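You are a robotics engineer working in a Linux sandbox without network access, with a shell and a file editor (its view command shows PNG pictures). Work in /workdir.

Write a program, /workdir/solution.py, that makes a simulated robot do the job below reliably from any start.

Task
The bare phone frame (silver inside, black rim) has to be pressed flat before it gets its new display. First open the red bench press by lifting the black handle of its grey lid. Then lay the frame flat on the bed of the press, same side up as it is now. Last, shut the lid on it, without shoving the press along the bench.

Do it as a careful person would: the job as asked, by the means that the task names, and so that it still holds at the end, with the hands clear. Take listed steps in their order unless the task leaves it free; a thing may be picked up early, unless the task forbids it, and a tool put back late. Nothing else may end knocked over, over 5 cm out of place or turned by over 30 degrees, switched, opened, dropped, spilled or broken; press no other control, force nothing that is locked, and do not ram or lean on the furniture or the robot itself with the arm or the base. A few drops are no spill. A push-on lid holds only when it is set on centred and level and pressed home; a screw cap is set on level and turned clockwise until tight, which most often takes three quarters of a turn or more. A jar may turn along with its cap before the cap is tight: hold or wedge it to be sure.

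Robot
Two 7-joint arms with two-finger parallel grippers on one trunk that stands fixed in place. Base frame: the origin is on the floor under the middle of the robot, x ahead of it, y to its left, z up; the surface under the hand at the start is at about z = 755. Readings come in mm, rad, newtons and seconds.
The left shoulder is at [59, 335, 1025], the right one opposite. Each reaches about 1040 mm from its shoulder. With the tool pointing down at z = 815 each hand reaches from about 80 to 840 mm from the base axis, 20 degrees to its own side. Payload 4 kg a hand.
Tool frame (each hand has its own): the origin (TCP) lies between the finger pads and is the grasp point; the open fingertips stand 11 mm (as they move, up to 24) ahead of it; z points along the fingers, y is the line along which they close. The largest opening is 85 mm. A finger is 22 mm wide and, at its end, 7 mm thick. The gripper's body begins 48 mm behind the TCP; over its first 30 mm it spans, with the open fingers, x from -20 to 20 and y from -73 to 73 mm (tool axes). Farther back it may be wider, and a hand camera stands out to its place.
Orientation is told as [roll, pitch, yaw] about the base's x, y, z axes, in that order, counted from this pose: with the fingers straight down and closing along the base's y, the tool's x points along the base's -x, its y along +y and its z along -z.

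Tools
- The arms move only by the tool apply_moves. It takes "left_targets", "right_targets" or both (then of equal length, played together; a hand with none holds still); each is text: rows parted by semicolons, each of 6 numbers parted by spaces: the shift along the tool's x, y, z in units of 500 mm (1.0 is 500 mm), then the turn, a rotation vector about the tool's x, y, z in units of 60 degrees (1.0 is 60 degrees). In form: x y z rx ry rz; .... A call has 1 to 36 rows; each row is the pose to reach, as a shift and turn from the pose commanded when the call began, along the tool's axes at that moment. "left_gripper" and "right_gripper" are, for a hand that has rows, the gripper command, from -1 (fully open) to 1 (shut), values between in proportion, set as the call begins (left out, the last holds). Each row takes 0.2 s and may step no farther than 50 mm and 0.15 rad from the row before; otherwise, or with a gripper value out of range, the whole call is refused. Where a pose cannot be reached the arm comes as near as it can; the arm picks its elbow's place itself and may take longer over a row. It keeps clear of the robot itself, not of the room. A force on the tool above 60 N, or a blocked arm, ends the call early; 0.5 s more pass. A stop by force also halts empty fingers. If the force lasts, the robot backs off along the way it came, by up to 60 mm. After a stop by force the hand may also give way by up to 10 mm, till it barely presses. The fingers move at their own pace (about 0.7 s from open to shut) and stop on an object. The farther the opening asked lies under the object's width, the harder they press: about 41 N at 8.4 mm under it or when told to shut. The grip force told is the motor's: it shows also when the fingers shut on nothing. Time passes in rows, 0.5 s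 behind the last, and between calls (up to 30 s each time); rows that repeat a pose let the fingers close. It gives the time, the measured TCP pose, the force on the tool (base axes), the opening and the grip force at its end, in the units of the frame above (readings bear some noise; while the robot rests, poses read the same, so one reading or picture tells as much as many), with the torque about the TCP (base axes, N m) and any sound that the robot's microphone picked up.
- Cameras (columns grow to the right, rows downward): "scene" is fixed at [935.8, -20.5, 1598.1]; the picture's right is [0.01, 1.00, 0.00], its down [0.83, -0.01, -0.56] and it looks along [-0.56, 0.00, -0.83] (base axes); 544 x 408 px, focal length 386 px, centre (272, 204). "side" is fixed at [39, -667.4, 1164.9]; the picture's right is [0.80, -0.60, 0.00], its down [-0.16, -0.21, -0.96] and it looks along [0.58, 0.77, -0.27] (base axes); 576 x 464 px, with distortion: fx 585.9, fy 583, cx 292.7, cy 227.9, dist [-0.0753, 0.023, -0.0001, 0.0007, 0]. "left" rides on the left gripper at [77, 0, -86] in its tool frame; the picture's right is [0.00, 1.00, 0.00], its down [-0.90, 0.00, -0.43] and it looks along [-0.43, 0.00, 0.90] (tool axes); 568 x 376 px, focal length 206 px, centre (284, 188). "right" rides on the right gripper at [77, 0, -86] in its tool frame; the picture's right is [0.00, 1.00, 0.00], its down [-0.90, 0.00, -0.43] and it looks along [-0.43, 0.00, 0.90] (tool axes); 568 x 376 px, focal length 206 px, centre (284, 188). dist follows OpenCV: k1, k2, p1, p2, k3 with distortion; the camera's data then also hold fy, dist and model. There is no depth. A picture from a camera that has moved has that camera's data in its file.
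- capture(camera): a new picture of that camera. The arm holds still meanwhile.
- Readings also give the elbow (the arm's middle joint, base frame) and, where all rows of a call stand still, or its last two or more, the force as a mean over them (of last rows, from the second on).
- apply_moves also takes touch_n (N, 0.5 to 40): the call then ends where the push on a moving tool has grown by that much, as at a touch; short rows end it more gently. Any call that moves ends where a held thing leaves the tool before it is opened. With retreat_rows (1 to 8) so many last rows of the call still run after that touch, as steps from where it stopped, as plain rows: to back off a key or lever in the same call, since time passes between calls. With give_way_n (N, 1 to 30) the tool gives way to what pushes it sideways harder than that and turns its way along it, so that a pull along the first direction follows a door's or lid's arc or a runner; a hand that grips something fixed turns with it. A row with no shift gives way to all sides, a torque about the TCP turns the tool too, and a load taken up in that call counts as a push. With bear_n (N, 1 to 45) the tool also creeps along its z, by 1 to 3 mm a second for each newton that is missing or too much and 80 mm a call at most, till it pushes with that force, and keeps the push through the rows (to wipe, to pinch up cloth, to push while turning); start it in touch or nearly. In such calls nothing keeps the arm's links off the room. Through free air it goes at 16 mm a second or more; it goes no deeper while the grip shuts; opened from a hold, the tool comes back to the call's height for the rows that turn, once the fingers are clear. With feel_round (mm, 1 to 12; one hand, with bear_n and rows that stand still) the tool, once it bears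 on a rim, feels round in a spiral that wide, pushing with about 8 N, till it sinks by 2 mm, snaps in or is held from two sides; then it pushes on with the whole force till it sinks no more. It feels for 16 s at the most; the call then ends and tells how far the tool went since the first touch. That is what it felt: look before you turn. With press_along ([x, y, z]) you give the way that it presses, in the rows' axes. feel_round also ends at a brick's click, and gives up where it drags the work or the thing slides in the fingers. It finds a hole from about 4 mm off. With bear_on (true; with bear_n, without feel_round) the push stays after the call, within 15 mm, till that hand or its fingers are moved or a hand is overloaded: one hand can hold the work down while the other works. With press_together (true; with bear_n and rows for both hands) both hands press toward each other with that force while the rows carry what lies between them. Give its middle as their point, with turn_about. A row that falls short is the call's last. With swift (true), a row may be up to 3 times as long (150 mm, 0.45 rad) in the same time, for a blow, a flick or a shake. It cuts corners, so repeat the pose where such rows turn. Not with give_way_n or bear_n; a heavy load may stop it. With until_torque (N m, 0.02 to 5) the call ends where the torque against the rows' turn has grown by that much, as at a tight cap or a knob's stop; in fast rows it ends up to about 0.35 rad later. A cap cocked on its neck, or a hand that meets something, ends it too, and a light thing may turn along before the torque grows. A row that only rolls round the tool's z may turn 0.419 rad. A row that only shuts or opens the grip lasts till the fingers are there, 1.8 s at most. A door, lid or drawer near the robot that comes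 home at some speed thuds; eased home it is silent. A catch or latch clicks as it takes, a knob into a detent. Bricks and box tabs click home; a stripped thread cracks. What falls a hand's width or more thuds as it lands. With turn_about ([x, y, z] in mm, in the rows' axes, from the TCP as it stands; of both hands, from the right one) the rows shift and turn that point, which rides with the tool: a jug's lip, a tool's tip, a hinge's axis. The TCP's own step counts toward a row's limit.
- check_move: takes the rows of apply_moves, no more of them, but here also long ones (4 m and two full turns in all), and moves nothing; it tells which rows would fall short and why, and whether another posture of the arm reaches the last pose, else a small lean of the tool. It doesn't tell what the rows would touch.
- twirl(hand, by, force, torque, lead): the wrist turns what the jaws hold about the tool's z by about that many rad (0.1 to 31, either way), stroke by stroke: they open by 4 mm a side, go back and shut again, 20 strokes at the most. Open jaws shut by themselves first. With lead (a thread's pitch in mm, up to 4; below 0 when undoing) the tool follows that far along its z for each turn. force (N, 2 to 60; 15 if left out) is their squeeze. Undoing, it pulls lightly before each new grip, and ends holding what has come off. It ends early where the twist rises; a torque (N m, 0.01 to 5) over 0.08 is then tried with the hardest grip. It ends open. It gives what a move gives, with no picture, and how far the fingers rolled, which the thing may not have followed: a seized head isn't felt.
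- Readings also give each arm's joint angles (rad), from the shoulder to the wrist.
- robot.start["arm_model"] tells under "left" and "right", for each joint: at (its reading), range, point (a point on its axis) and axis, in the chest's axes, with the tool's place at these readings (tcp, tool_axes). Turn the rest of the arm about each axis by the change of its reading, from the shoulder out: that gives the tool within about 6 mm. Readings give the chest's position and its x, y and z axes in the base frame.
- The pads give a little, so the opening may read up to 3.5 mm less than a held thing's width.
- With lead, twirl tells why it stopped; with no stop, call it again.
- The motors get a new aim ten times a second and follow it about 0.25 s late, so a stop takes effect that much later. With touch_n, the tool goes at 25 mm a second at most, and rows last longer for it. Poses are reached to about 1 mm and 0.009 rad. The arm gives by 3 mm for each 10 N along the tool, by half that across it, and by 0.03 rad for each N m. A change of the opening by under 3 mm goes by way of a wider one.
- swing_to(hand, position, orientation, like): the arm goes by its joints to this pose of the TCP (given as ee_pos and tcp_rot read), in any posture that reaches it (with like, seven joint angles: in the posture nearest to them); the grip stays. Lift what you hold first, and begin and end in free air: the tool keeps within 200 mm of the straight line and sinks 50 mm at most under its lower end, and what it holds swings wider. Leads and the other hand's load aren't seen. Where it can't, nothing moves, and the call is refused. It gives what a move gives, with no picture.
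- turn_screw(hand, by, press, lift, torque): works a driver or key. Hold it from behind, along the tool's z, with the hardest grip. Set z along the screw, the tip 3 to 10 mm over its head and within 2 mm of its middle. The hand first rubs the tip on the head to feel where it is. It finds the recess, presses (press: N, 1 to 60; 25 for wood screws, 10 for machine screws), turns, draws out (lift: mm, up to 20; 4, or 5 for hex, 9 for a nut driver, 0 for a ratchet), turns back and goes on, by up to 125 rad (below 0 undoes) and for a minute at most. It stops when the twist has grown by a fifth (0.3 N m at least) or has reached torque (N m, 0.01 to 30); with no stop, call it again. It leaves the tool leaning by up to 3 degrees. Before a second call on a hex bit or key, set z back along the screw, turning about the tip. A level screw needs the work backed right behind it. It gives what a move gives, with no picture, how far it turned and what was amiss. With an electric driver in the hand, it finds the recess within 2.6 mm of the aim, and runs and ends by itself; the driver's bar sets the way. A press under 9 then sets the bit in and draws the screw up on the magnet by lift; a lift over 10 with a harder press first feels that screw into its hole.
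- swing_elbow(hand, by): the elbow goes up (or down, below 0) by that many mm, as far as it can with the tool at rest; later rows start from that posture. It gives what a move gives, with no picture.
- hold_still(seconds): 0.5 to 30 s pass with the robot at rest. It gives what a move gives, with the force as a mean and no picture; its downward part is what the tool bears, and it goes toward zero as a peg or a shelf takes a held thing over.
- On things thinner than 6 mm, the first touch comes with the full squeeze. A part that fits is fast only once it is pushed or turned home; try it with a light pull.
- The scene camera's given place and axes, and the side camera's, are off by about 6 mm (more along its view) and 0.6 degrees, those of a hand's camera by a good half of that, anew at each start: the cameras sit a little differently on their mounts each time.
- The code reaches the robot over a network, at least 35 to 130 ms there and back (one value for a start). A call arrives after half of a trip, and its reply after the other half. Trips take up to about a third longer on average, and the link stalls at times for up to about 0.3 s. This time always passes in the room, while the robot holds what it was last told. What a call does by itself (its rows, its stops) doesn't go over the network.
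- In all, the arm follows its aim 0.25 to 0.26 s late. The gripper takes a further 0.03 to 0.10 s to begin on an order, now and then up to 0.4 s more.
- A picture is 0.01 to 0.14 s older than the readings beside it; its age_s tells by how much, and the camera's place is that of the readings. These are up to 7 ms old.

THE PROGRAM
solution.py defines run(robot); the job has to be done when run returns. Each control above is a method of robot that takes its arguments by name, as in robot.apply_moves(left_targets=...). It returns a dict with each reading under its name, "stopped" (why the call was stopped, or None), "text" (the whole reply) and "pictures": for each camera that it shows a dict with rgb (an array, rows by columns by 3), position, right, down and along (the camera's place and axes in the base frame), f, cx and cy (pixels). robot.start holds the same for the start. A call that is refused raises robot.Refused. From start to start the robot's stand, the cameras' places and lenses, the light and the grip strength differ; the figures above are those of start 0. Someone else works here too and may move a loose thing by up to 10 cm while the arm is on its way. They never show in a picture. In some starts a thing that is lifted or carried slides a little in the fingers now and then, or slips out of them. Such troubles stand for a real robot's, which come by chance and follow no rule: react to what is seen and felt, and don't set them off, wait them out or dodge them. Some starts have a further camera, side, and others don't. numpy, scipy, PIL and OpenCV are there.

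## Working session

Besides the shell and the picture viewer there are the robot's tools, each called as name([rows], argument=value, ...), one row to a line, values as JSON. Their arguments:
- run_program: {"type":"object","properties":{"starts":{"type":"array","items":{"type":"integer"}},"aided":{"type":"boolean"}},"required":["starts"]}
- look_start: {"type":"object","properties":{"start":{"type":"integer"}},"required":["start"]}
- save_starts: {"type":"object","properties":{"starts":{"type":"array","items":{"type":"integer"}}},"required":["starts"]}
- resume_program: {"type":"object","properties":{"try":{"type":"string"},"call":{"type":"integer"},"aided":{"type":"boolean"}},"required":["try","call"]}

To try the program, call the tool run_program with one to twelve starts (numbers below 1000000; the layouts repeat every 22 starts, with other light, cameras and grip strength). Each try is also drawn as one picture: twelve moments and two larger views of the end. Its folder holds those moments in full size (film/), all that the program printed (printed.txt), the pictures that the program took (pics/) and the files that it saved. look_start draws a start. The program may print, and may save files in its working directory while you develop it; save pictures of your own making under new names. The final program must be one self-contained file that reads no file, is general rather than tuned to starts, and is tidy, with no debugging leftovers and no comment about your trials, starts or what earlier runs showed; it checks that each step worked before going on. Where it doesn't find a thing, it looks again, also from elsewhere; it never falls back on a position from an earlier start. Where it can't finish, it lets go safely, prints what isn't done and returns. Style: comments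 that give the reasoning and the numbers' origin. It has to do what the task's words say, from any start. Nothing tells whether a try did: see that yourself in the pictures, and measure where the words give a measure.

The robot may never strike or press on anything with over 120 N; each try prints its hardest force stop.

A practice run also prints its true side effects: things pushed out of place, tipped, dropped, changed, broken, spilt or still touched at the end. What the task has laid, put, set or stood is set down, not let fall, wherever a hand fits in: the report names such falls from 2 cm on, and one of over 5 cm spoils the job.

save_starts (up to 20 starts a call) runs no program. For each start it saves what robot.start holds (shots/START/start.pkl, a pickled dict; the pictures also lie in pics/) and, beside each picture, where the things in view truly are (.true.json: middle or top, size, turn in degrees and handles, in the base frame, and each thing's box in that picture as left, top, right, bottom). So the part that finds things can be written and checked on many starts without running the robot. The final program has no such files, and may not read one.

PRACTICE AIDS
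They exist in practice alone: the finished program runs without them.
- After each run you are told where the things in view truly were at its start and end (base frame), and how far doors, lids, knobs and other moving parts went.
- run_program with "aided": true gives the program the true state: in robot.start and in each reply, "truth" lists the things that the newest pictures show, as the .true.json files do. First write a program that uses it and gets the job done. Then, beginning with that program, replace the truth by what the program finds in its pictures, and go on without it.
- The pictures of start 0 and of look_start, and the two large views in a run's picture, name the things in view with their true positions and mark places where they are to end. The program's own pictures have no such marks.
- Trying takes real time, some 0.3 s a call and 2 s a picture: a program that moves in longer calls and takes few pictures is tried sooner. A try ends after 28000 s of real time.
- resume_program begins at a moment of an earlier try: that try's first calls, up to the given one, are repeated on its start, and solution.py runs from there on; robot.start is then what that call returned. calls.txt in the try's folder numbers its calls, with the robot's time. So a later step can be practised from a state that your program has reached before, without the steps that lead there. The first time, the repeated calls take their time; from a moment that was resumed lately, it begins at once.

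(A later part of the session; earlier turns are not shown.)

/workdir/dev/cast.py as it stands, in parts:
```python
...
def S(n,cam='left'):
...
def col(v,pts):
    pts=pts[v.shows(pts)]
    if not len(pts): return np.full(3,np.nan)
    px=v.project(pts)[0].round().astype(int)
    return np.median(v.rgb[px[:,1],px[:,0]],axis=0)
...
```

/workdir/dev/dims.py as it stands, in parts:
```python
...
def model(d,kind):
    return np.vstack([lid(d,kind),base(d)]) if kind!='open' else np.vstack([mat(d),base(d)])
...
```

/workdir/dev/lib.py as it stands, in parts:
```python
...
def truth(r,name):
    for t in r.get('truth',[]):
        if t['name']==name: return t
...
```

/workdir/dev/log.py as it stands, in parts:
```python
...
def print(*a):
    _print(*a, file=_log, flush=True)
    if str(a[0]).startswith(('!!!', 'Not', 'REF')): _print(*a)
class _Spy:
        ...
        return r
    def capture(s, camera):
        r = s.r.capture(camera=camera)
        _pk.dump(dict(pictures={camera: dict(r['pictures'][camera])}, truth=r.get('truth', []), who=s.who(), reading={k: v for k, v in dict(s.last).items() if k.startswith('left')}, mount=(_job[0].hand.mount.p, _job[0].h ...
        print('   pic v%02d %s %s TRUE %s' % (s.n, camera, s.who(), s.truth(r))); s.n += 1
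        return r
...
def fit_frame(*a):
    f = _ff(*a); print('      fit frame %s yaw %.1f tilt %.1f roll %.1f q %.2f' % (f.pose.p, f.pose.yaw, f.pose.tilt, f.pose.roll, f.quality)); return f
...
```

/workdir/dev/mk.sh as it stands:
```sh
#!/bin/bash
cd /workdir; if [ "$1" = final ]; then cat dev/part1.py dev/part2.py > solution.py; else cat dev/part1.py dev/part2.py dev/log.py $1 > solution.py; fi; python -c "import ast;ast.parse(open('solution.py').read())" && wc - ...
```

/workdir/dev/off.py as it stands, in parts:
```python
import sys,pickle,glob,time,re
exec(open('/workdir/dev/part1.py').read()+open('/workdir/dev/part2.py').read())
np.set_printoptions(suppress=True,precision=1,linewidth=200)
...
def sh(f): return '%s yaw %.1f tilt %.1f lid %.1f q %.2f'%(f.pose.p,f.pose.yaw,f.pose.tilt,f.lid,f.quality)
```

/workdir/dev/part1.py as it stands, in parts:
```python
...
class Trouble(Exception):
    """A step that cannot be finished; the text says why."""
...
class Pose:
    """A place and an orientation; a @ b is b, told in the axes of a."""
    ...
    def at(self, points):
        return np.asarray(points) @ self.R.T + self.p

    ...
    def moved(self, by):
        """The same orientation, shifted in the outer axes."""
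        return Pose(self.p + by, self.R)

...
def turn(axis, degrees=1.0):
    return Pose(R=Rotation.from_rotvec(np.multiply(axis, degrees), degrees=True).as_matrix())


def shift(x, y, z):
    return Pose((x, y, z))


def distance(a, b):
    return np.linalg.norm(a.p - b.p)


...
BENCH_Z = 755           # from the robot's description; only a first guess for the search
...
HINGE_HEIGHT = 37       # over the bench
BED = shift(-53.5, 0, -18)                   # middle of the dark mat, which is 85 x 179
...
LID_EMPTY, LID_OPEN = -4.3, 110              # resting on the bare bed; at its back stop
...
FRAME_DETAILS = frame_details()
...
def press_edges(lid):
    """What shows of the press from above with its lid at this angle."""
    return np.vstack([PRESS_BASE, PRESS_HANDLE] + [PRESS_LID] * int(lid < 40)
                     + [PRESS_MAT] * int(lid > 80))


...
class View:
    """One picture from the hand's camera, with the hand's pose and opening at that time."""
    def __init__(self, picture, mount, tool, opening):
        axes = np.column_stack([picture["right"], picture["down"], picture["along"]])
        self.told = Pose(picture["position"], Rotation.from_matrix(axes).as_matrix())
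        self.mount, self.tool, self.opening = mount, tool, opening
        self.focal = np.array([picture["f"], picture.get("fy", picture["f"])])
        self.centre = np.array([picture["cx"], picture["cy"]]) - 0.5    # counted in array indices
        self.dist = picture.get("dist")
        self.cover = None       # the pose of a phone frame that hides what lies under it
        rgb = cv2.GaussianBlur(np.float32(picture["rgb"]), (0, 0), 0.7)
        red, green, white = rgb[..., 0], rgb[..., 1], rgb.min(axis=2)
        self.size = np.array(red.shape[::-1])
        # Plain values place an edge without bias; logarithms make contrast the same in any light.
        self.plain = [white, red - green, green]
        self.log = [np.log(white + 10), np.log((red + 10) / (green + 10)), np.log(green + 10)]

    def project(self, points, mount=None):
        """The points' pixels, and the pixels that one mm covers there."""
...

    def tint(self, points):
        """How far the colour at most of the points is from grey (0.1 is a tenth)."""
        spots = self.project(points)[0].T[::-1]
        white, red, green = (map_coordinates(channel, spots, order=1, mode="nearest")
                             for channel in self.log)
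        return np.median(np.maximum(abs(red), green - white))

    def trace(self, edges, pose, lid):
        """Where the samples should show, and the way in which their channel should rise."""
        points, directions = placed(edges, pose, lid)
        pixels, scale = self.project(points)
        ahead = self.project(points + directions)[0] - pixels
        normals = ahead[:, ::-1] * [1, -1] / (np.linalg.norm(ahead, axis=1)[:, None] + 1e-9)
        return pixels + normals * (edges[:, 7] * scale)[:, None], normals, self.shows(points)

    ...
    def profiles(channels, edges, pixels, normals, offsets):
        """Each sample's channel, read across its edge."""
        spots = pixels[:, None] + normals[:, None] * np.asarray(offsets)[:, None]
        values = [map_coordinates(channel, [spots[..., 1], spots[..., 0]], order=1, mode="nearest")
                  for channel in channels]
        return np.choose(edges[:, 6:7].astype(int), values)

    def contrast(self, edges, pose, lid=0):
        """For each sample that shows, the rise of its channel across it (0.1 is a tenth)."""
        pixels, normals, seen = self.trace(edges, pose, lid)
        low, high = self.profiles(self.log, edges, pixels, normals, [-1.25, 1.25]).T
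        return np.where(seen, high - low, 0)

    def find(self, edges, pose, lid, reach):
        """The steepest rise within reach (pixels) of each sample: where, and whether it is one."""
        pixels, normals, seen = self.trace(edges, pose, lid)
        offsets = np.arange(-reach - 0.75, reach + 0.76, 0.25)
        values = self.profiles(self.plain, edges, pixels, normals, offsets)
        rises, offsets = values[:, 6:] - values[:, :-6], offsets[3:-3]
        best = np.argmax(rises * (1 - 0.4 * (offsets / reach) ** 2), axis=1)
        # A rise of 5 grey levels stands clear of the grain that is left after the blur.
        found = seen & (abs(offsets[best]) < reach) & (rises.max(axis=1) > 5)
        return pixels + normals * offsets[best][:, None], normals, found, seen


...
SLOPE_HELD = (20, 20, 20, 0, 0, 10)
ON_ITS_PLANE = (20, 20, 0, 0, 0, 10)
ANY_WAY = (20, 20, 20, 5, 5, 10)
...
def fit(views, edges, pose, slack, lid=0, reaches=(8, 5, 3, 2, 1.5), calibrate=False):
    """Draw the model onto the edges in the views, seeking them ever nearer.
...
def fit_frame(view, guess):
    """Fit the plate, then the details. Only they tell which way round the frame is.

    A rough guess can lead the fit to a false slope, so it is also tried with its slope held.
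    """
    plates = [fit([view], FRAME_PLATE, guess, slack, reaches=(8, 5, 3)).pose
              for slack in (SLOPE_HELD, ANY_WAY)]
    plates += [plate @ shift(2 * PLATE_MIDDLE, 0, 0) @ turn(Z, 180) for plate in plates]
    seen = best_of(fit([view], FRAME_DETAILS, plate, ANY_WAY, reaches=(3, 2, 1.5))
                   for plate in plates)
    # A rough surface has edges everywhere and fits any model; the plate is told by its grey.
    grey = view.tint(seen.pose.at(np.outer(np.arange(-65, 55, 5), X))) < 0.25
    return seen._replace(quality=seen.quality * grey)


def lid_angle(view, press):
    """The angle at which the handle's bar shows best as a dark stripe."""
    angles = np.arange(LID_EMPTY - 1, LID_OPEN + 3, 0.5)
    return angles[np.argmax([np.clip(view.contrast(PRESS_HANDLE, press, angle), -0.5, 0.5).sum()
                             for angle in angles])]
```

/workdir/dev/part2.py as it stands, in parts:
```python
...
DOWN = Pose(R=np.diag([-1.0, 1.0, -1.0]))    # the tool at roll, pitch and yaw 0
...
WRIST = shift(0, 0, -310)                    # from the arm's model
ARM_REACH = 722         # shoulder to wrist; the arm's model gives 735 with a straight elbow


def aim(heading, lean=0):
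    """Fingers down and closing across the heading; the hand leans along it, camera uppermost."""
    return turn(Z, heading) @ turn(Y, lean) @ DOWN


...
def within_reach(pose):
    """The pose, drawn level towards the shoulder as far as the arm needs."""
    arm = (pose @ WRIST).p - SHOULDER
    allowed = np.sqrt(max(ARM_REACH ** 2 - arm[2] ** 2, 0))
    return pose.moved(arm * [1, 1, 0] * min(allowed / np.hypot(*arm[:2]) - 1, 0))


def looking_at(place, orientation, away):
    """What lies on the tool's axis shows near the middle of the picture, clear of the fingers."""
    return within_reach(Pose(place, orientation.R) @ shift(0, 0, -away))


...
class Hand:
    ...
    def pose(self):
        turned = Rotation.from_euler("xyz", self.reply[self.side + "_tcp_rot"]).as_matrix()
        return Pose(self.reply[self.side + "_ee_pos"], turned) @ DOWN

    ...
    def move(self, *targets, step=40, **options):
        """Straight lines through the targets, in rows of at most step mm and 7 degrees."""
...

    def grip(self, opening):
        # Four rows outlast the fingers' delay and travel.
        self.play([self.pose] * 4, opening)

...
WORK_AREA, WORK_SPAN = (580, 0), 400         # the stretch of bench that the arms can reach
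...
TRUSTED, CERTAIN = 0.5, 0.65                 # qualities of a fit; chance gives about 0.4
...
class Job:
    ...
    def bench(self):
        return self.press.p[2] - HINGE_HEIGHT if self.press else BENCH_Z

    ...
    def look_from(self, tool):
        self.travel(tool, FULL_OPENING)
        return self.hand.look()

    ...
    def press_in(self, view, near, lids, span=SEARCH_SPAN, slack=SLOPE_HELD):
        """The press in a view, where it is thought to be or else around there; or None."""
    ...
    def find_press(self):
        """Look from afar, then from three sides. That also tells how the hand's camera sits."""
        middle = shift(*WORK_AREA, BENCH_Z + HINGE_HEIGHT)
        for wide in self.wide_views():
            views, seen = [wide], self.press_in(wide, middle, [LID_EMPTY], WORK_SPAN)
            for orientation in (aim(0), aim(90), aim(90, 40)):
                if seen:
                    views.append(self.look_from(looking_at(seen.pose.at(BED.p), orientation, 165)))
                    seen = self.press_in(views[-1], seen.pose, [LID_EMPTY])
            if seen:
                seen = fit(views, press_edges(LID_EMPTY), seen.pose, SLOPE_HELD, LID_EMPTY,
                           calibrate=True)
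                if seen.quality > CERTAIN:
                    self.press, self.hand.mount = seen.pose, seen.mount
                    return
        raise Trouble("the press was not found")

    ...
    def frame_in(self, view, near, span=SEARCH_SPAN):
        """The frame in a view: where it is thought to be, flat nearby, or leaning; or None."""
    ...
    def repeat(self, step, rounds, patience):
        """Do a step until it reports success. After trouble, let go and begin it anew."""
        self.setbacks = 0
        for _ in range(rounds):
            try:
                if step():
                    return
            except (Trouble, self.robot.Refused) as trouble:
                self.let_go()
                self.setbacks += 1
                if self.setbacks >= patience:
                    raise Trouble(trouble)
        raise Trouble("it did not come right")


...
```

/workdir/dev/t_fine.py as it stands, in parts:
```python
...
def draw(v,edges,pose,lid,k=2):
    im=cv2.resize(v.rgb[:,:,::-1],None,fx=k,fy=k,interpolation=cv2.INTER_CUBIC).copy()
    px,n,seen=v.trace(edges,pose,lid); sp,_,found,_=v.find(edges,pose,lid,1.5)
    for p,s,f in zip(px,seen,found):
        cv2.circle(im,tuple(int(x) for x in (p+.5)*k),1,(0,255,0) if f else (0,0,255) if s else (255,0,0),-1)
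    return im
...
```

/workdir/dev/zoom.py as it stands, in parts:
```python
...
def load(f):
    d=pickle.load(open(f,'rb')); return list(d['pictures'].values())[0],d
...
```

```bash
cd /workdir; python3 - <<'E'
s=open('dev/part1.py').read()
old=s[s.index('    def tint(self, points):'):s.index('    def trace(self, edges, pose, lid):')]
s=s.replace(old,'')
old=s[s.index('    def contrast(self, edges, pose, lid=0):'):s.index('    def find(self, edges, pose, lid, reach):')]
new='''    def contrast(self, edges, pose, lid=0):
        """For each sample that shows, the rise of its channel across it (0.1 is a tenth)."""
        pixels, normals, seen = self.trace(edges, pose, lid)
        low, high = self.profiles(self.log, edges, pixels, normals, [-1.25, 1.25]).T
        return (high - low)[seen]

'''
s=s.replace(old,new)
old=s[s.index('    # A rough surface has edges everywhere'):s.index('def lid_angle')]
new='''    # A rough surface has edges everywhere and fits any model, but they are faint: up to 0.2,
    # where silver against black gives about 0.9, whatever the colour of the light.
    contrast = view.contrast(FRAME_DETAILS, seen.pose)
    return seen._replace(quality=seen.quality * (np.sum(contrast > 0.3) > len(contrast) / 2))


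'''
s=s.replace(old,new)
open('dev/part1.py','w').write(s)
E
grep -n "contrast\|tint" dev/part1.py dev/part2.py
cat > dev/t_aug.py <<'E'
exec(open('/workdir/dev/off.py').read())
rng=np.random.default_rng(0)
def gain(g): return lambda a: a*np.array(g,np.float32)
def blur(s): return lambda a: cv2.GaussianBlur(a,(0,0),s)
def noise(s): return lambda a: a+rng.normal(0,s,a.shape).astype(np.float32)
AUG=dict(none=[],blue=[gain((.7,1.1,1.35))],orange=[gain((1.35,1,.62))],green=[gain((.8,1.2,.75))],magenta=[gain((1.2,.75,1.2))],
 dim=[gain((.4,.4,.4)),noise(2)],bright=[gain((1.8,1.8,1.8))],blur=[blur(1.1)],grain=[noise(8)],
 haze=[lambda a:.65*a+45],worst=[gain((.45,.62,.75)),blur(.8),noise(4)])
def VA(f,ops,mount=None):
    d=pickle.load(open(f,'rb')); p=dict(d['pictures']['left']); r=d['reading']; a=np.float32(p['rgb'])
    for op in ops: a=op(a)
    p['rgb']=np.clip(a,0,255).round().astype(np.uint8)
    T=Pose(r['left_ee_pos'],Rotation.from_euler('xyz',r['left_tcp_rot']).as_matrix())@DOWN
    v=View(p,mount or Pose(*d['mount']),T,r['left_width']); v.rgb=p['rgb']; v.who=d['who']
    v.truth={t['name']:t for t in d['truth']}
    l=v.truth.get('press lid'); v.press=l and Pose(l['pivot']); v.lid=l and l['now']
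    t=v.truth.get('phone frame'); v.frame=t and Pose(np.add(t['centre'],(0,0,3)))@turn(Z,t['yaw'])
    return v
class Fake: start={}
def test(run,name):
    ops=AUG[name]; fs=sorted(glob.glob(f'/workdir/runs/{run}/v*_left.pkl')); job=Job(Fake()); msg=[]
    views=[VA(f,ops,Pose()) for f in fs[:4]]; truth=views[0].press
    seen=job.press_in(views[0],shift(*WORK_AREA,BENCH_Z+HINGE_HEIGHT),[LID_EMPTY],WORK_SPAN); qs=[seen and seen.quality]
    for v in views[1:]:
        if seen: seen=job.press_in(v,seen.pose,[LID_EMPTY]); qs.append(seen and seen.quality)
    if not seen: return print(run,name,'PRESS LOST',qs)
    seen=fit(views,press_edges(LID_EMPTY),seen.pose,SLOPE_HELD,LID_EMPTY,calibrate=True)
    msg.append('press q%s %.2f err%s'%(np.round(np.array(qs)*100).astype(int),seen.quality,seen.pose.p-truth.p)); job.press,mount=seen.pose,seen.mount
    P,F=[],[]
    for f in fs[4:]:
        v=VA(f,ops,mount)
        if 'see_press' in v.who:
            v.cover=v.frame
            s=job.press_in(v,job.press,[lid_angle(v,job.press),job.lid],slack=ON_ITS_PLANE)
            P.append((s.quality,np.linalg.norm((s.pose.p-truth.p)[:2]),abs(s.lid-v.lid)) if s else (0,99,99))
            if s: job.lid=s.lid
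        elif v.frame is not None:
            wide='wide' in v.who
            s=job.frame_in(v,shift(*WORK_AREA,job.bench),WORK_SPAN) if wide else job.frame_in(v,v.frame.moved((2,-2,2)))
            if s is None: F.append((0,99,0)); msg.append('LOST '+f[-12:-9]+v.who[5:25]); continue
            c=v.contrast(FRAME_DETAILS,s); q=fit([v],FRAME_DETAILS,s,ANY_WAY,reaches=(1.5,)).quality
            if wide: msg.append('wide q%.2f c%.2f d%.0f'%(q,np.median(c),distance(s,v.frame)))
            else: F.append((q,distance(s,v.frame),np.median(c)))
    P,F=np.array(P),np.array(F)
    print(run[4:],name.ljust(8),' '.join(msg),'| see q%.2f d%.1f lid%.1f | frame q%.2f d%.1f c%.2f'%(P[:,0].min(),P[:,1].max(),P[:,2].max(),F[:,0].min(),F[:,1].max(),F[:,2].min()),flush=True)
if __name__=='__main__':
    for run in sys.argv[1].split(','):
        for name in (sys.argv[2].split(',') if len(sys.argv)>2 else AUG): test(run,name)
E
export OMP_NUM_THREADS=1 OPENBLAS_NUM_THREADS=1; python3 dev/t_aug.py 012_start11,012_start14 > /tmp/a0.txt 2>&1 & python3 dev/t_aug.py 012_start12,012_start16 > /tmp/a1.txt 2>&1; wait; cat /tmp/a0.txt /tmp/a1.txt
```

```text
dev/part1.py:183:        # Plain values place an edge without bias; logarithms make contrast the same in any light.
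dev/part1.py:239:    def contrast(self, edges, pose, lid=0):
dev/part1.py:261:    every place at once. Each sample counts up to a contrast of 0.4 and no more: a whole
dev/part1.py:375:    contrast = view.contrast(FRAME_DETAILS, seen.pose)
dev/part1.py:376:    return seen._replace(quality=seen.quality * (np.sum(contrast > 0.3) > len(contrast) / 2))
dev/part1.py:382:    return angles[np.argmax([np.clip(view.contrast(PRESS_HANDLE, press, angle), -0.5, 0.5).sum()
start11 none     press q[74 87 74 73] 0.80 err[0.6 0.6 0.2] wide q0.87 c0.61 d7 | see q0.64 d1.0 lid1.8 | frame q0.80 d2.7 c0.64
start11 blue     press q[74 98 84 71] 0.82 err[ 0.3  0.8 -0.3] wide q0.84 c0.60 d7 | see q0.62 d1.3 lid1.1 | frame q0.78 d3.0 c0.60
start11 orange   press q[75 77 71 71] 0.79 err[ 0.5  0.4 -0.2] wide q0.80 c0.56 d6 | see q0.63 d1.0 lid1.4 | frame q0.70 d3.0 c0.59
start11 green    press q[75 98 85 77] 0.87 err[ 0.4  0.7 -0.2] wide q0.84 c0.59 d7 | see q0.65 d1.3 lid1.6 | frame q0.78 d2.7 c0.63
start11 magenta  press q[73 78 69 68] 0.73 err[ 0.5  0.4 -0.4] wide q0.84 c0.60 d7 | see q0.63 d1.0 lid1.4 | frame q0.80 d3.0 c0.61
start11 dim      press q[70 70 56 58] 0.64 err[ 0.6  0.5 -0.1] wide q0.71 c0.55 d6 | see q0.55 d1.4 lid2.3 | frame q0.64 d2.2 c0.55
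start11 bright   press q[75 95 85 79] 0.85 err[0.6 0.6 0.2] wide q0.67 c0.56 d11 | see q0.70 d1.1 lid1.9 | frame q0.64 d3.3 c0.57
start11 blur     press q[71 79 69 68] 0.76 err[0.6 0.5 0. ] wide q0.82 c0.46 d6 | see q0.60 d1.0 lid1.8 | frame q0.70 d2.4 c0.45
start11 grain    press q[77 88 79 68] 0.79 err[ 0.6  0.5 -0.2] wide q0.87 c0.61 d6 | see q0.66 d1.1 lid2.0 | frame q0.84 d2.2 c0.59
start11 haze     press q[71 76 67 67] 0.72 err[0.6 0.6 0.1] wide q0.84 c0.38 d6 | see q0.60 d1.1 lid1.9 | frame q0.74 d2.5 c0.34
012_start11 worst PRESS LOST [np.float64(0.6707317073170732), np.float64(0.7362637362637363), np.float64(0.6373626373626373), None]
start14 none     press q[74 91 82 76] 0.84 err[ 1.1  0.1 -0.1] wide q0.84 c0.67 d10 | see q0.70 d1.6 lid1.8 | frame q0.89 d2.6 c0.58
start14 blue     press q[73 99 83 73] 0.82 err[ 0.9  0.4 -0.1] wide q0.80 c0.65 d9 | see q0.66 d1.2 lid1.5 | frame q0.93 d2.8 c0.54
start14 orange   press q[75 80 74 70] 0.79 err[1.1 0.2 0. ] wide q0.76 c0.64 d9 | see q0.70 d1.5 lid1.6 | frame q0.96 d3.2 c0.58
start14 green    press q[77 99 85 77] 0.86 err[1.  0.3 0. ] wide q0.78 c0.65 d9 | see q0.69 d1.4 lid1.7 | frame q0.93 d2.7 c0.60
start14 magenta  press q[75 79 71 66] 0.74 err[1.1 0.3 0.1] wide q0.78 c0.66 d10 | see q0.67 d1.4 lid1.6 | frame q0.89 d3.2 c0.55
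start14 dim      press q[71 72 63 59] 0.70 err[1.1 0.3 0.1] wide q0.76 c0.60 d10 | see q0.60 d1.5 lid2.0 | frame q0.78 d2.9 c0.53
start14 bright   press q[77 96 82 77] 0.86 err[1.3 0.  0.8] wide q0.65 c0.46 d184 LOST v09pick_up<lay_frame LOST v10pick_up<lay_frame LOST v11carry<bring_to_bed<l | see q0.71 d1.9 lid3.0 | frame q0.00 d99.0 c0.00
start14 blur     press q[73 84 70 68] 0.78 err[1.1 0.1 0. ] wide q0.73 c0.48 d11 | see q0.65 d1.5 lid1.8 | frame q0.82 d2.6 c0.45
start14 grain    press q[78 94 80 76] 0.83 err[ 1.1  0.2 -0.1] wide q0.82 c0.68 d11 | see q0.73 d1.4 lid1.9 | frame q0.91 d2.3 c0.64
start14 haze     press q[73 79 70 68] 0.77 err[ 1.1  0.2 -0. ] wide q0.80 c0.44 d10 | see q0.60 d1.5 lid2.1 | frame q0.93 d2.7 c0.35
start14 worst    press q[67 83 68 51] 0.70 err[ 0.9 -0.  -0.4] wide q0.73 c0.49 d11 | see q0.51 d1.5 lid1.7 | frame q0.76 d2.7 c0.42
start12 none     press q[73 87 75 73] 0.82 err[-0.4  0.   0.1] wide q0.76 c0.67 d10 | see q0.69 d0.5 lid1.6 | frame q0.91 d2.7 c0.68
start12 blue     press q[68 98 84 73] 0.81 err[-0.5  0.2 -0.2] wide q0.73 c0.65 d12 | see q0.65 d0.6 lid1.1 | frame q0.83 d3.1 c0.62
start12 orange   press q[74 77 68 72] 0.78 err[-0.3 -0.  -0.1] wide q0.73 c0.62 d11 | see q0.65 d0.4 lid1.5 | frame q0.83 d3.1 c0.62
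start12 green    press q[77 98 84 73] 0.84 err[-0.4  0.2 -0.1] wide q0.76 c0.64 d11 | see q0.68 d0.4 lid1.5 | frame q0.83 d2.9 c0.64
start12 magenta  press q[74 73 68 70] 0.72 err[-0.3  0.  -0.2] wide q0.73 c0.65 d11 | see q0.66 d0.4 lid1.4 | frame q0.83 d3.1 c0.63
start12 dim      press q[67 72 59 53] 0.66 err[-0.3  0.2  0.1] wide q0.71 c0.59 d11 | see q0.00 d99.0 lid99.0 | frame q0.78 d2.7 c0.58
start12 bright   press q[74 96 85 73] 0.85 err[-0.3 -0.   0.3] wide q0.68 c0.45 d213 | see q0.71 d0.6 lid1.9 | frame q0.64 d3.6 c0.61
start12 blur     press q[73 76 67 68] 0.76 err[-0.3  0.1 -0.1] wide q0.76 c0.48 d8 | see q0.64 d0.6 lid1.3 | frame q0.83 d2.3 c0.48
start12 grain    press q[76 88 75 71] 0.82 err[-0.4  0.   0.1] wide q0.73 c0.68 d9 | see q0.75 d1.6 lid2.0 | frame q0.87 d2.2 c0.71
start12 haze     press q[73 76 67 68] 0.75 err[-0.4  0.1  0.2] wide q0.73 c0.41 d11 | see q0.64 d0.4 lid1.6 | frame q0.83 d2.9 c0.34
012_start12 worst PRESS LOST [np.float64(0.6341463414634146), np.float64(0.7912087912087912), np.float64(0.6153846153846154), None]
start16 none     press q[75 83 76 70] 0.79 err[ 1.1  0.1 -0.1] wide q0.82 c0.67 d11 | see q0.67 d1.6 lid1.6 | frame q0.78 d2.4 c0.64
start16 blue     press q[68 90 82 59] 0.75 err[ 0.9  0.4 -0.2] wide q0.78 c0.66 d11 | see q0.62 d1.4 lid1.1 | frame q0.78 d2.8 c0.52
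start16 orange   press q[75 78 73 70] 0.77 err[ 1.2  0.1 -0.2] wide q0.76 c0.63 d11 | see q0.70 d1.8 lid1.7 | frame q0.78 d2.6 c0.59
start16 green    press q[76 98 85 71] 0.85 err[ 1.   0.4 -0. ] wide q0.78 c0.64 d9 | see q0.68 d1.3 lid1.5 | frame q0.78 d2.4 c0.61
start16 magenta  press q[71 77 69 65] 0.73 err[ 1.1  0.1 -0.4] wide q0.78 c0.64 d10 | see q0.68 d1.8 lid1.5 | frame q0.78 d2.7 c0.56
start16 dim      press q[71 72 60 58] 0.67 err[ 1.   0.1 -0.2] wide q0.76 c0.59 d10 | see q0.54 d1.6 lid1.6 | frame q0.67 d2.3 c0.54
start16 bright   press q[76 87 76 76] 0.81 err[1.2 0.1 0.6] wide q0.59 c0.49 d237 LOST v11carry<bring_to_bed<l | see q0.69 d1.7 lid2.7 | frame q0.00 d99.0 c0.00
start16 blur     press q[73 80 68 67] 0.74 err[ 1.1  0.1 -0.2] wide q0.76 c0.48 d9 | see q0.66 d1.3 lid1.4 | frame q0.87 d2.4 c0.47
start16 grain    press q[77 84 73 74] 0.79 err[ 1.   0.2 -0.1] wide q0.84 c0.66 d11 | see q0.71 d1.8 lid1.6 | frame q0.78 d2.4 c0.64
start16 haze     press q[74 77 66 66] 0.73 err[ 1.1  0.2 -0.1] wide q0.78 c0.43 d10 | see q0.65 d1.7 lid1.6 | frame q0.78 d2.4 c0.33
012_start16 worst PRESS LOST [np.float64(0.6463414634146342), np.float64(0.7252747252747253), np.float64(0.6483516483516484), None]
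```

```bash
cd /workdir; cat > /tmp/ext.py <<'E'
exec(open('/workdir/dev/cast.py').read().split("if __name__")[0])
R=[]
for n in starts:
    v=S(n); g=np.float32(v.rgb).mean(2)
    lid=(v.press@turn(Y,-4.3)).at([(x,y,5) for x in (-80,-60,-40,-10) for y in (-75,75)])
    hp=g-cv2.GaussianBlur(g,(0,0),1.0); patch=hp[345:372,255:315]
    lap=np.percentile(abs(cv2.Laplacian(cv2.GaussianBlur(g,(0,0),.5),cv2.CV_32F)),98)/np.percentile(abs(cv2.Laplacian(cv2.GaussianBlur(g,(0,0),2),cv2.CV_32F)),98)
    R.append((n,col(v,lid).mean(),np.median(g),(g>250).mean(),np.median(abs(patch))*1.48,lap))
R=np.array(R)
for k,name in enumerate(('lid','median','sat','noise','sharp'),1):
    o=R[np.argsort(R[:,k])]; print(name,'low',[(int(r[0]),round(r[k],2)) for r in o[:5]],'med %.2f'%np.median(R[:,k]),'high',[(int(r[0]),round(r[k],3)) for r in o[-5:]])
print(R[np.isin(R[:,0],(11,12,14,16,251))])
E
python3 /tmp/ext.py | sed 's/np.float64//g'
cat > /tmp/show.py <<'E'
exec(open('/workdir/dev/t_aug.py').read().split("if __name__")[0])
ims=[]
for f,a in (('012_start14/v09','bright'),('012_start14/v11','bright'),('012_start14/v07','bright'),('012_start16/v11','bright')):
    v=VA(f'/workdir/runs/{f}_left.pkl',AUG[a]); v0=VA(f'/workdir/runs/{f}_left.pkl',[])
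    s=fit_frame(v0,v0.frame); s2=fit([v],FRAME_DETAILS,s.pose,ANY_WAY,reaches=(3,2,1.5)); s3=fit_frame(v,v.frame)
    print(f,sh(s),'|',sh(s2),'|',sh(s3),np.median(v.contrast(FRAME_DETAILS,s.pose)))
    im=draw(v,FRAME_DETAILS,s.pose); c=(v.project(s.pose.p)[0]*2).astype(int)
    x0,y0=np.clip(c[0]-200,0,736),np.clip(c[1]-260,0,752-520); ims.append(im[y0:y0+520,x0:x0+400])
cv2.imwrite('/tmp/m.png',np.hstack(ims))
E
python3 /tmp/show.py
```

```text
lid low [(2092, (71.5)), (2076, (71.83)), (2093, (74.17)), (2097, (79.33)), (2026, (79.83))] med 106.17 high [(2008, (146.0)), (2040, (148.167)), (20, (151.5)), (2000, (152.333)), (2099, (166.167))]
median low [(2092, (48.0)), (2093, (51.0)), (2097, (51.67)), (2076, (52.67)), (2, (54.33))] med 70.00 high [(2044, (99.333)), (2005, (99.333)), (2099, (100.667)), (2000, (103.0)), (2040, (103.333))]
sat low [(2, (0.0)), (5, (0.0)), (13, (0.0)), (21, (0.0)), (31, (0.0))] med 0.00 high [(2009, (0.007)), (2000, (0.007)), (2040, (0.008)), (2064, (0.009)), (2098, (0.013))]
noise low [(2109, (0.52)), (13, (0.52)), (2082, (0.52)), (32, (0.53)), (2093, (0.53))] med 0.59 high [(2061, (0.911)), (2057, (0.946)), (9, (0.99)), (38, (1.131)), (35, (1.442))]
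sharp low [(2115, (3.44)), (2087, (3.46)), (2117, (3.47)), (11, (3.63)), (2080, (3.69))] med 6.76 high [(2054, (13.541)), (34, (13.681)), (251, (13.731)), (2079, (13.897)), (2095, (14.272))]
[[ 11.   112.83  69.33   0.     0.53   3.63]
 [ 12.   109.67  69.67   0.     0.57   4.43]
 [ 14.   117.33  74.     0.     0.58   4.39]
 [ 16.   112.33  74.33   0.     0.66   3.83]
 [251.   128.5   78.67   0.     0.65  13.73]]
012_start14/v09 [695.5 -29.7 799. ] yaw 90.0 tilt 0.1 lid 0.0 q 1.00 | [695.4 -29.  800.7] yaw 90.1 tilt 0.9 lid 0.0 q 0.48 | [695.4 -29.1 800.6] yaw 90.1 tilt 1.0 lid 0.0 q 0.48 0.57106113
012_start14/v11 [696.9 -28.  806.5] yaw 90.3 tilt 0.7 lid 0.0 q 1.00 | [696.9 -27.  806.4] yaw 90.3 tilt 2.0 lid 0.0 q 0.48 | [696.9 -27.  806.5] yaw 90.3 tilt 2.1 lid 0.0 q 0.48 0.56363106
012_start14/v07 [691.3 -27.7 806.7] yaw 90.6 tilt 2.3 lid 0.0 q 0.84 | [688.4 -25.4 814. ] yaw 91.0 tilt 3.4 lid 0.0 q 0.53 | [688.2 -25.3 814.3] yaw 91.0 tilt 3.5 lid 0.0 q 0.53 0.38184643
012_start16/v11 [697.5 -29.9 805.5] yaw 90.2 tilt 0.8 lid 0.0 q 1.00 | [697.5 -29.3 805.7] yaw 90.2 tilt 1.9 lid 0.0 q 0.48 | [697.5 -29.3 805.7] yaw 90.2 tilt 1.8 lid 0.0 q 0.48 0.52612257
```

View /tmp/m.png

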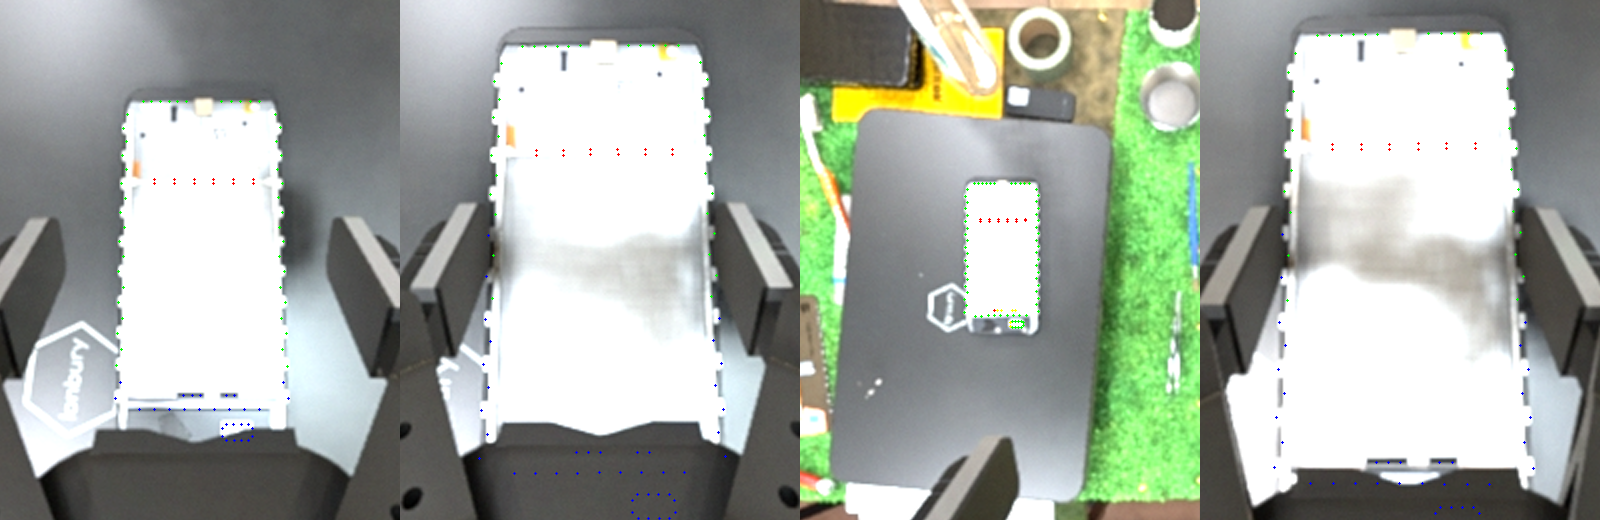

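```bash
cd /workdir; python3 - <<'E'
s=open('dev/part1.py').read()
old='''        # A rise of 5 grey levels stands clear of the grain that is left after the blur.
        found = seen & (abs(offsets[best]) < reach) & (rises.max(axis=1) > 5)
'''
new='''        seen &= values.min(axis=1) < 245        # where glare burns the picture out, nothing shows
        found = seen & (abs(offsets[best]) < reach) & (rises.max(axis=1) > self.least_rise)
'''
assert old in s; s=s.replace(old,new)
old='''        self.log = [np.log(white + 10), np.log((red + 10) / (green + 10)), np.log(green + 10)]
'''
new=old+'''        # 5 grey levels stand clear of the grain left after the blur; dim edges rise by less.
        self.least_rise = np.clip(np.median(green) / 16, 2, 5)
'''
assert old in s; s=s.replace(old,new)
open('dev/part1.py','w').write(s)
E
sed -i 's/bright=\[gain((1.8,1.8,1.8))\]/bright=[gain((1.8,1.8,1.8))],bright2=[gain((1.5,1.5,1.5))]/' dev/t_aug.py
export OMP_NUM_THREADS=1 OPENBLAS_NUM_THREADS=1; A=none,dim,bright,bright2,worst,blue; python3 dev/t_aug.py 012_start11,012_start14,012_start13 $A > /tmp/a0.txt 2>&1 & python3 dev/t_aug.py 012_start12,012_start16,012_start15 $A > /tmp/a1.txt 2>&1; wait; cat /tmp/a0.txt /tmp/a1.txt
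```

```text
start11 none     press q[75 87 80 76] 0.83 err[0.6 0.5 0.2] wide q0.87 c0.61 d7 | see q0.67 d1.0 lid1.8 | frame q0.87 d2.8 c0.64
start11 dim      press q[76 88 78 76] 0.78 err[ 0.6  0.5 -0. ] wide q0.84 c0.55 d7 | see q0.66 d1.4 lid2.1 | frame q0.78 d2.4 c0.54
start11 bright   press q[75 95 85 79] 0.85 err[0.6 0.6 0.2] wide q0.91 c0.56 d11 | see q0.70 d1.1 lid1.9 | frame q0.78 d3.2 c0.57
start11 bright2  press q[75 93 84 78] 0.85 err[0.6 0.5 0.2] wide q0.97 c0.62 d8 | see q0.69 d1.0 lid1.8 | frame q0.87 d3.0 c0.65
start11 worst    press q[76 82 78 63] 0.73 err[ 0.3  0.4 -0.7] wide q0.78 c0.47 d8 | see q0.62 d1.1 lid0.8 | frame q0.78 d3.1 c0.42
start11 blue     press q[74 98 84 71] 0.83 err[ 0.3  0.8 -0.3] wide q0.84 c0.60 d7 | see q0.63 d1.4 lid1.1 | frame q0.78 d3.0 c0.60
start14 none     press q[74 91 82 76] 0.84 err[ 1.1  0.1 -0.1] wide q0.84 c0.67 d10 | see q0.70 d1.6 lid1.8 | frame q0.89 d2.6 c0.58
start14 dim      press q[75 84 84 76] 0.81 err[1.1 0.2 0.1] wide q0.84 c0.60 d10 | see q0.70 d1.5 lid1.9 | frame q0.89 d2.7 c0.52
start14 bright   press q[77 96 82 77] 0.86 err[1.3 0.  0.8] wide q0.75 c0.34 d23 | see q0.71 d1.9 lid3.0 | frame q0.61 d4.1 c0.49
start14 bright2  press q[74 99 84 77] 0.87 err[1.2 0.  0.3] wide q0.88 c0.56 d14 | see q0.71 d1.7 lid2.2 | frame q0.83 d3.4 c0.59
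start14 worst    press q[68 87 77 68] 0.76 err[ 0.9 -0.1 -0.4] wide q0.80 c0.51 d9 | see q0.66 d1.3 lid1.3 | frame q0.87 d2.8 c0.43
start14 blue     press q[73 99 83 73] 0.82 err[ 0.9  0.4 -0.1] wide q0.80 c0.65 d9 | see q0.66 d1.2 lid1.5 | frame q0.93 d2.8 c0.54
start13 none     press q[74 85 77 76] 0.80 err[1.  0.9 0.4] wide q0.80 c0.55 d6 | see q0.74 d1.8 lid1.5 | frame q0.84 d3.4 c0.59
start13 dim      press q[76 78 77 76] 0.79 err[1.  0.8 0.5] wide q0.78 c0.49 d5 | see q0.76 d1.7 lid1.9 | frame q0.80 d3.4 c0.52
start13 bright   press q[76 90 81 77] 0.84 err[1.2 0.9 1.2] wide q0.75 c0.34 d21 | see q0.75 d2.0 lid2.5 | frame q0.61 d4.5 c0.44
start13 bright2  press q[75 93 81 77] 0.82 err[1.1 0.9 0.6] wide q0.94 c0.52 d11 | see q0.74 d1.9 lid1.8 | frame q0.67 d3.6 c0.48
start13 worst    press q[74 84 71 65] 0.73 err[0.8 1.  0.4] wide q0.78 c0.43 d6 | see q0.66 d1.8 lid1.6 | frame q0.76 d3.6 c0.44
start13 blue     press q[ 74 100  81  70] 0.79 err[0.9 1.2 0.5] wide q0.76 c0.52 d7 | see q0.68 d2.2 lid1.6 | frame q0.84 d3.5 c0.58
start12 none     press q[73 87 77 73] 0.82 err[-0.4 -0.   0.1] wide q0.76 c0.67 d10 | see q0.70 d0.5 lid1.7 | frame q0.91 d2.7 c0.68
start12 dim      press q[73 89 77 74] 0.81 err[-0.3  0.1  0.1] wide q0.73 c0.59 d12 | see q0.67 d0.6 lid1.8 | frame q0.87 d2.7 c0.58
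start12 bright   press q[74 96 85 73] 0.85 err[-0.3 -0.   0.3] wide q0.88 c0.57 d13 | see q0.71 d0.6 lid1.9 | frame q0.78 d3.6 c0.61
start12 bright2  press q[74 94 84 73] 0.84 err[-0.4 -0.   0.1] wide q0.97 c0.68 d11 | see q0.70 d0.5 lid1.8 | frame q0.91 d3.0 c0.68
start12 worst    press q[71 85 71 65] 0.74 err[-0.7 -0.3 -0.4] wide q0.73 c0.50 d7 | see q0.60 d2.1 lid1.1 | frame q0.78 d2.6 c0.44
start12 blue     press q[68 98 84 73] 0.81 err[-0.5  0.2 -0.2] wide q0.76 c0.64 d11 | see q0.65 d0.5 lid1.1 | frame q0.83 d3.0 c0.62
start16 none     press q[75 83 76 73] 0.80 err[ 1.1  0.1 -0.1] wide q0.82 c0.66 d11 | see q0.67 d1.5 lid1.5 | frame q0.78 d2.5 c0.64
start16 dim      press q[75 83 79 72] 0.80 err[ 1.1  0.2 -0.2] wide q0.80 c0.59 d10 | see q0.69 d1.5 lid1.6 | frame q0.80 d2.2 c0.55
start16 bright   press q[76 87 76 76] 0.81 err[1.2 0.1 0.6] wide q0.70 c0.41 d17 | see q0.69 d1.7 lid2.7 | frame q0.61 d4.2 c0.56
start16 bright2  press q[76 93 84 76] 0.85 err[1.2 0.  0.2] wide q0.88 c0.60 d14 | see q0.69 d1.6 lid2.0 | frame q0.74 d3.1 c0.64
012_start16 worst PRESS LOST [np.float64(0.6813186813186813), np.float64(0.7912087912087912), np.float64(0.7560975609756098), None]
start16 blue     press q[68 90 82 59] 0.75 err[ 0.9  0.4 -0.2] wide q0.78 c0.66 d11 | see q0.62 d1.4 lid1.1 | frame q0.78 d2.8 c0.52
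start15 none     press q[75 88 81 74] 0.83 err[ 0.3 -0.5 -0. ] wide q0.76 c0.64 d8 | see q0.71 d1.2 lid1.6 | frame q0.80 d2.1 c0.71
start15 dim      press q[77 83 78 77] 0.83 err[ 0.3 -0.6 -0.1] wide q0.73 c0.57 d7 | see q0.74 d1.4 lid1.8 | frame q0.84 d2.1 c0.61
start15 bright   press q[77 93 85 74] 0.86 err[ 0.4 -0.5  0.3] wide q0.95 c0.56 d11 | see q0.75 d1.4 lid2.1 | frame q0.78 d2.4 c0.68
start15 bright2  press q[76 94 84 74] 0.85 err[ 0.3 -0.5  0.2] wide q1.00 c0.65 d10 | see q0.71 d1.2 lid1.8 | frame q0.80 d2.2 c0.75
start15 worst    press q[76 85 79 57] 0.75 err[ 0.2 -0.6 -0.4] wide q0.76 c0.51 d11 | see q0.64 d1.4 lid1.2 | frame q0.80 d2.5 c0.47
start15 blue     press q[76 98 83 69] 0.83 err[ 0.1 -0.3 -0.3] wide q0.73 c0.61 d8 | see q0.66 d0.9 lid1.4 | frame q0.73 d2.3 c0.66
```

```bash
cd /workdir; python3 - <<'E'
s=open('dev/part2.py').read()
old=s[s.index('            views, seen = [wide], self.press_in(wide'):s.index('        raise Trouble("the press was not found")')]
new='''            views, seen = [wide], self.press_in(wide, middle, [LID_EMPTY], WORK_SPAN)
            if not seen:
                continue
            for orientation in (aim(0), aim(90), aim(90, 40)):
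                views.append(self.look_from(looking_at(seen.pose.at(BED.p), orientation, 165)))
                seen = self.press_in(views[-1], seen.pose, [LID_EMPTY]) or seen
            seen = fit(views, press_edges(LID_EMPTY), seen.pose, SLOPE_HELD, LID_EMPTY,
                       calibrate=True)
            if seen.quality > CERTAIN:
                self.press, self.hand.mount = seen.pose, seen.mount
                return
'''
s=s.replace(old,new)

old='''ARM_REACH = 722         # shoulder to wrist; the arm's model gives 735 with a straight elbow
'''
new=old+'''# The left tool's place, pointing down, for joint angles (rad) with the elbow up and the arm
# untwisted; from the arm's model.
EASY_PLACE, EASY_POSTURE = (430, 180, 1115), (0, 0.25, -0.5, 1.4, 0.1, 1.5, 2.6)
'''
assert old in s; s=s.replace(old,new)

old='''    def grip(self, opening):
'''
new='''    def untwist(self):
        """Swing a twisted arm into its easy posture, from which it reaches the whole bench.

        The first, third and fifth joints end at 3.05 rad, and the work turns them by up to
        about 1.2. A swing may stray and sink, so it begins and ends high up.
        """
        if max(map(abs, self.reply[self.side + "_joint angles"][0:5:2])) > 1.8:
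            self.move(within_reach(self.pose.moved((EASY_PLACE[2] - self.pose.p[2]) * Z)))
            self.reply = self.robot.swing_to(hand=self.side, position=list(EASY_PLACE),
                                             orientation=[0, 0, 0], like=list(EASY_POSTURE))

'''+old
assert old in s; s=s.replace(old,new)

old='''            try:
                if step():
'''
new='''            try:
                self.hand.untwist()
                if step():
'''
assert old in s; s=s.replace(old,new)
open('dev/part2.py','w').write(s)

l=open('dev/log.py').read()
if 'def swing_to' not in l:
    l=l.replace("    def capture(s, camera):","""    def swing_to(s, **k):
        try: r = s.r.swing_to(**k)
        except s.Refused as e:
            print('REFUSED swing', e); raise
        s.last = r; print('!!! SWING', r['time'], r['left_ee_pos'], r['left_tcp_rot'], r['left_joint angles'], r['stopped'], r['text'][:200].replace('\\n', ' / '))
        return r
    def capture(s, camera):""")
    open('dev/log.py','w').write(l)
E
python3 - <<'E'
import pickle,numpy as np
from scipy.spatial.transform import Rotation as R
np.set_printoptions(suppress=True,precision=2)
m=pickle.load(open('/workdir/shots/0/start.pkl','rb'))['arm_model']['left']
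def fk(q):
    p=np.array(m['tcp'],float); A=np.array(m['tool_axes'],float).T
    for k in range(6,-1,-1):
        r=R.from_rotvec(np.array(m['axis'][k])*(q[k]-m['at'][k])).as_matrix(); c=np.array(m['point'][k]); p=c+r@(p-c); A=r@A
    return p+[0,0,1025],A
for q in ((0, 0.25, -0.5, 1.4, 0.1, 1.5, 2.6),(0,0.25,-0.5,1.4,0.12,1.52,2.65)):
    print(*fk(q))
E
dev/mk.sh
```

```text
[ 437.73  173.4  1109.42] [[-1.   -0.05  0.01]
 [-0.05  1.   -0.03]
 [-0.01 -0.03 -1.  ]]
[ 435.19  181.77 1109.29] [[-1.  0.  0.]
 [ 0.  1.  0.]
 [-0.  0. -1.]]
999 solution.py
```

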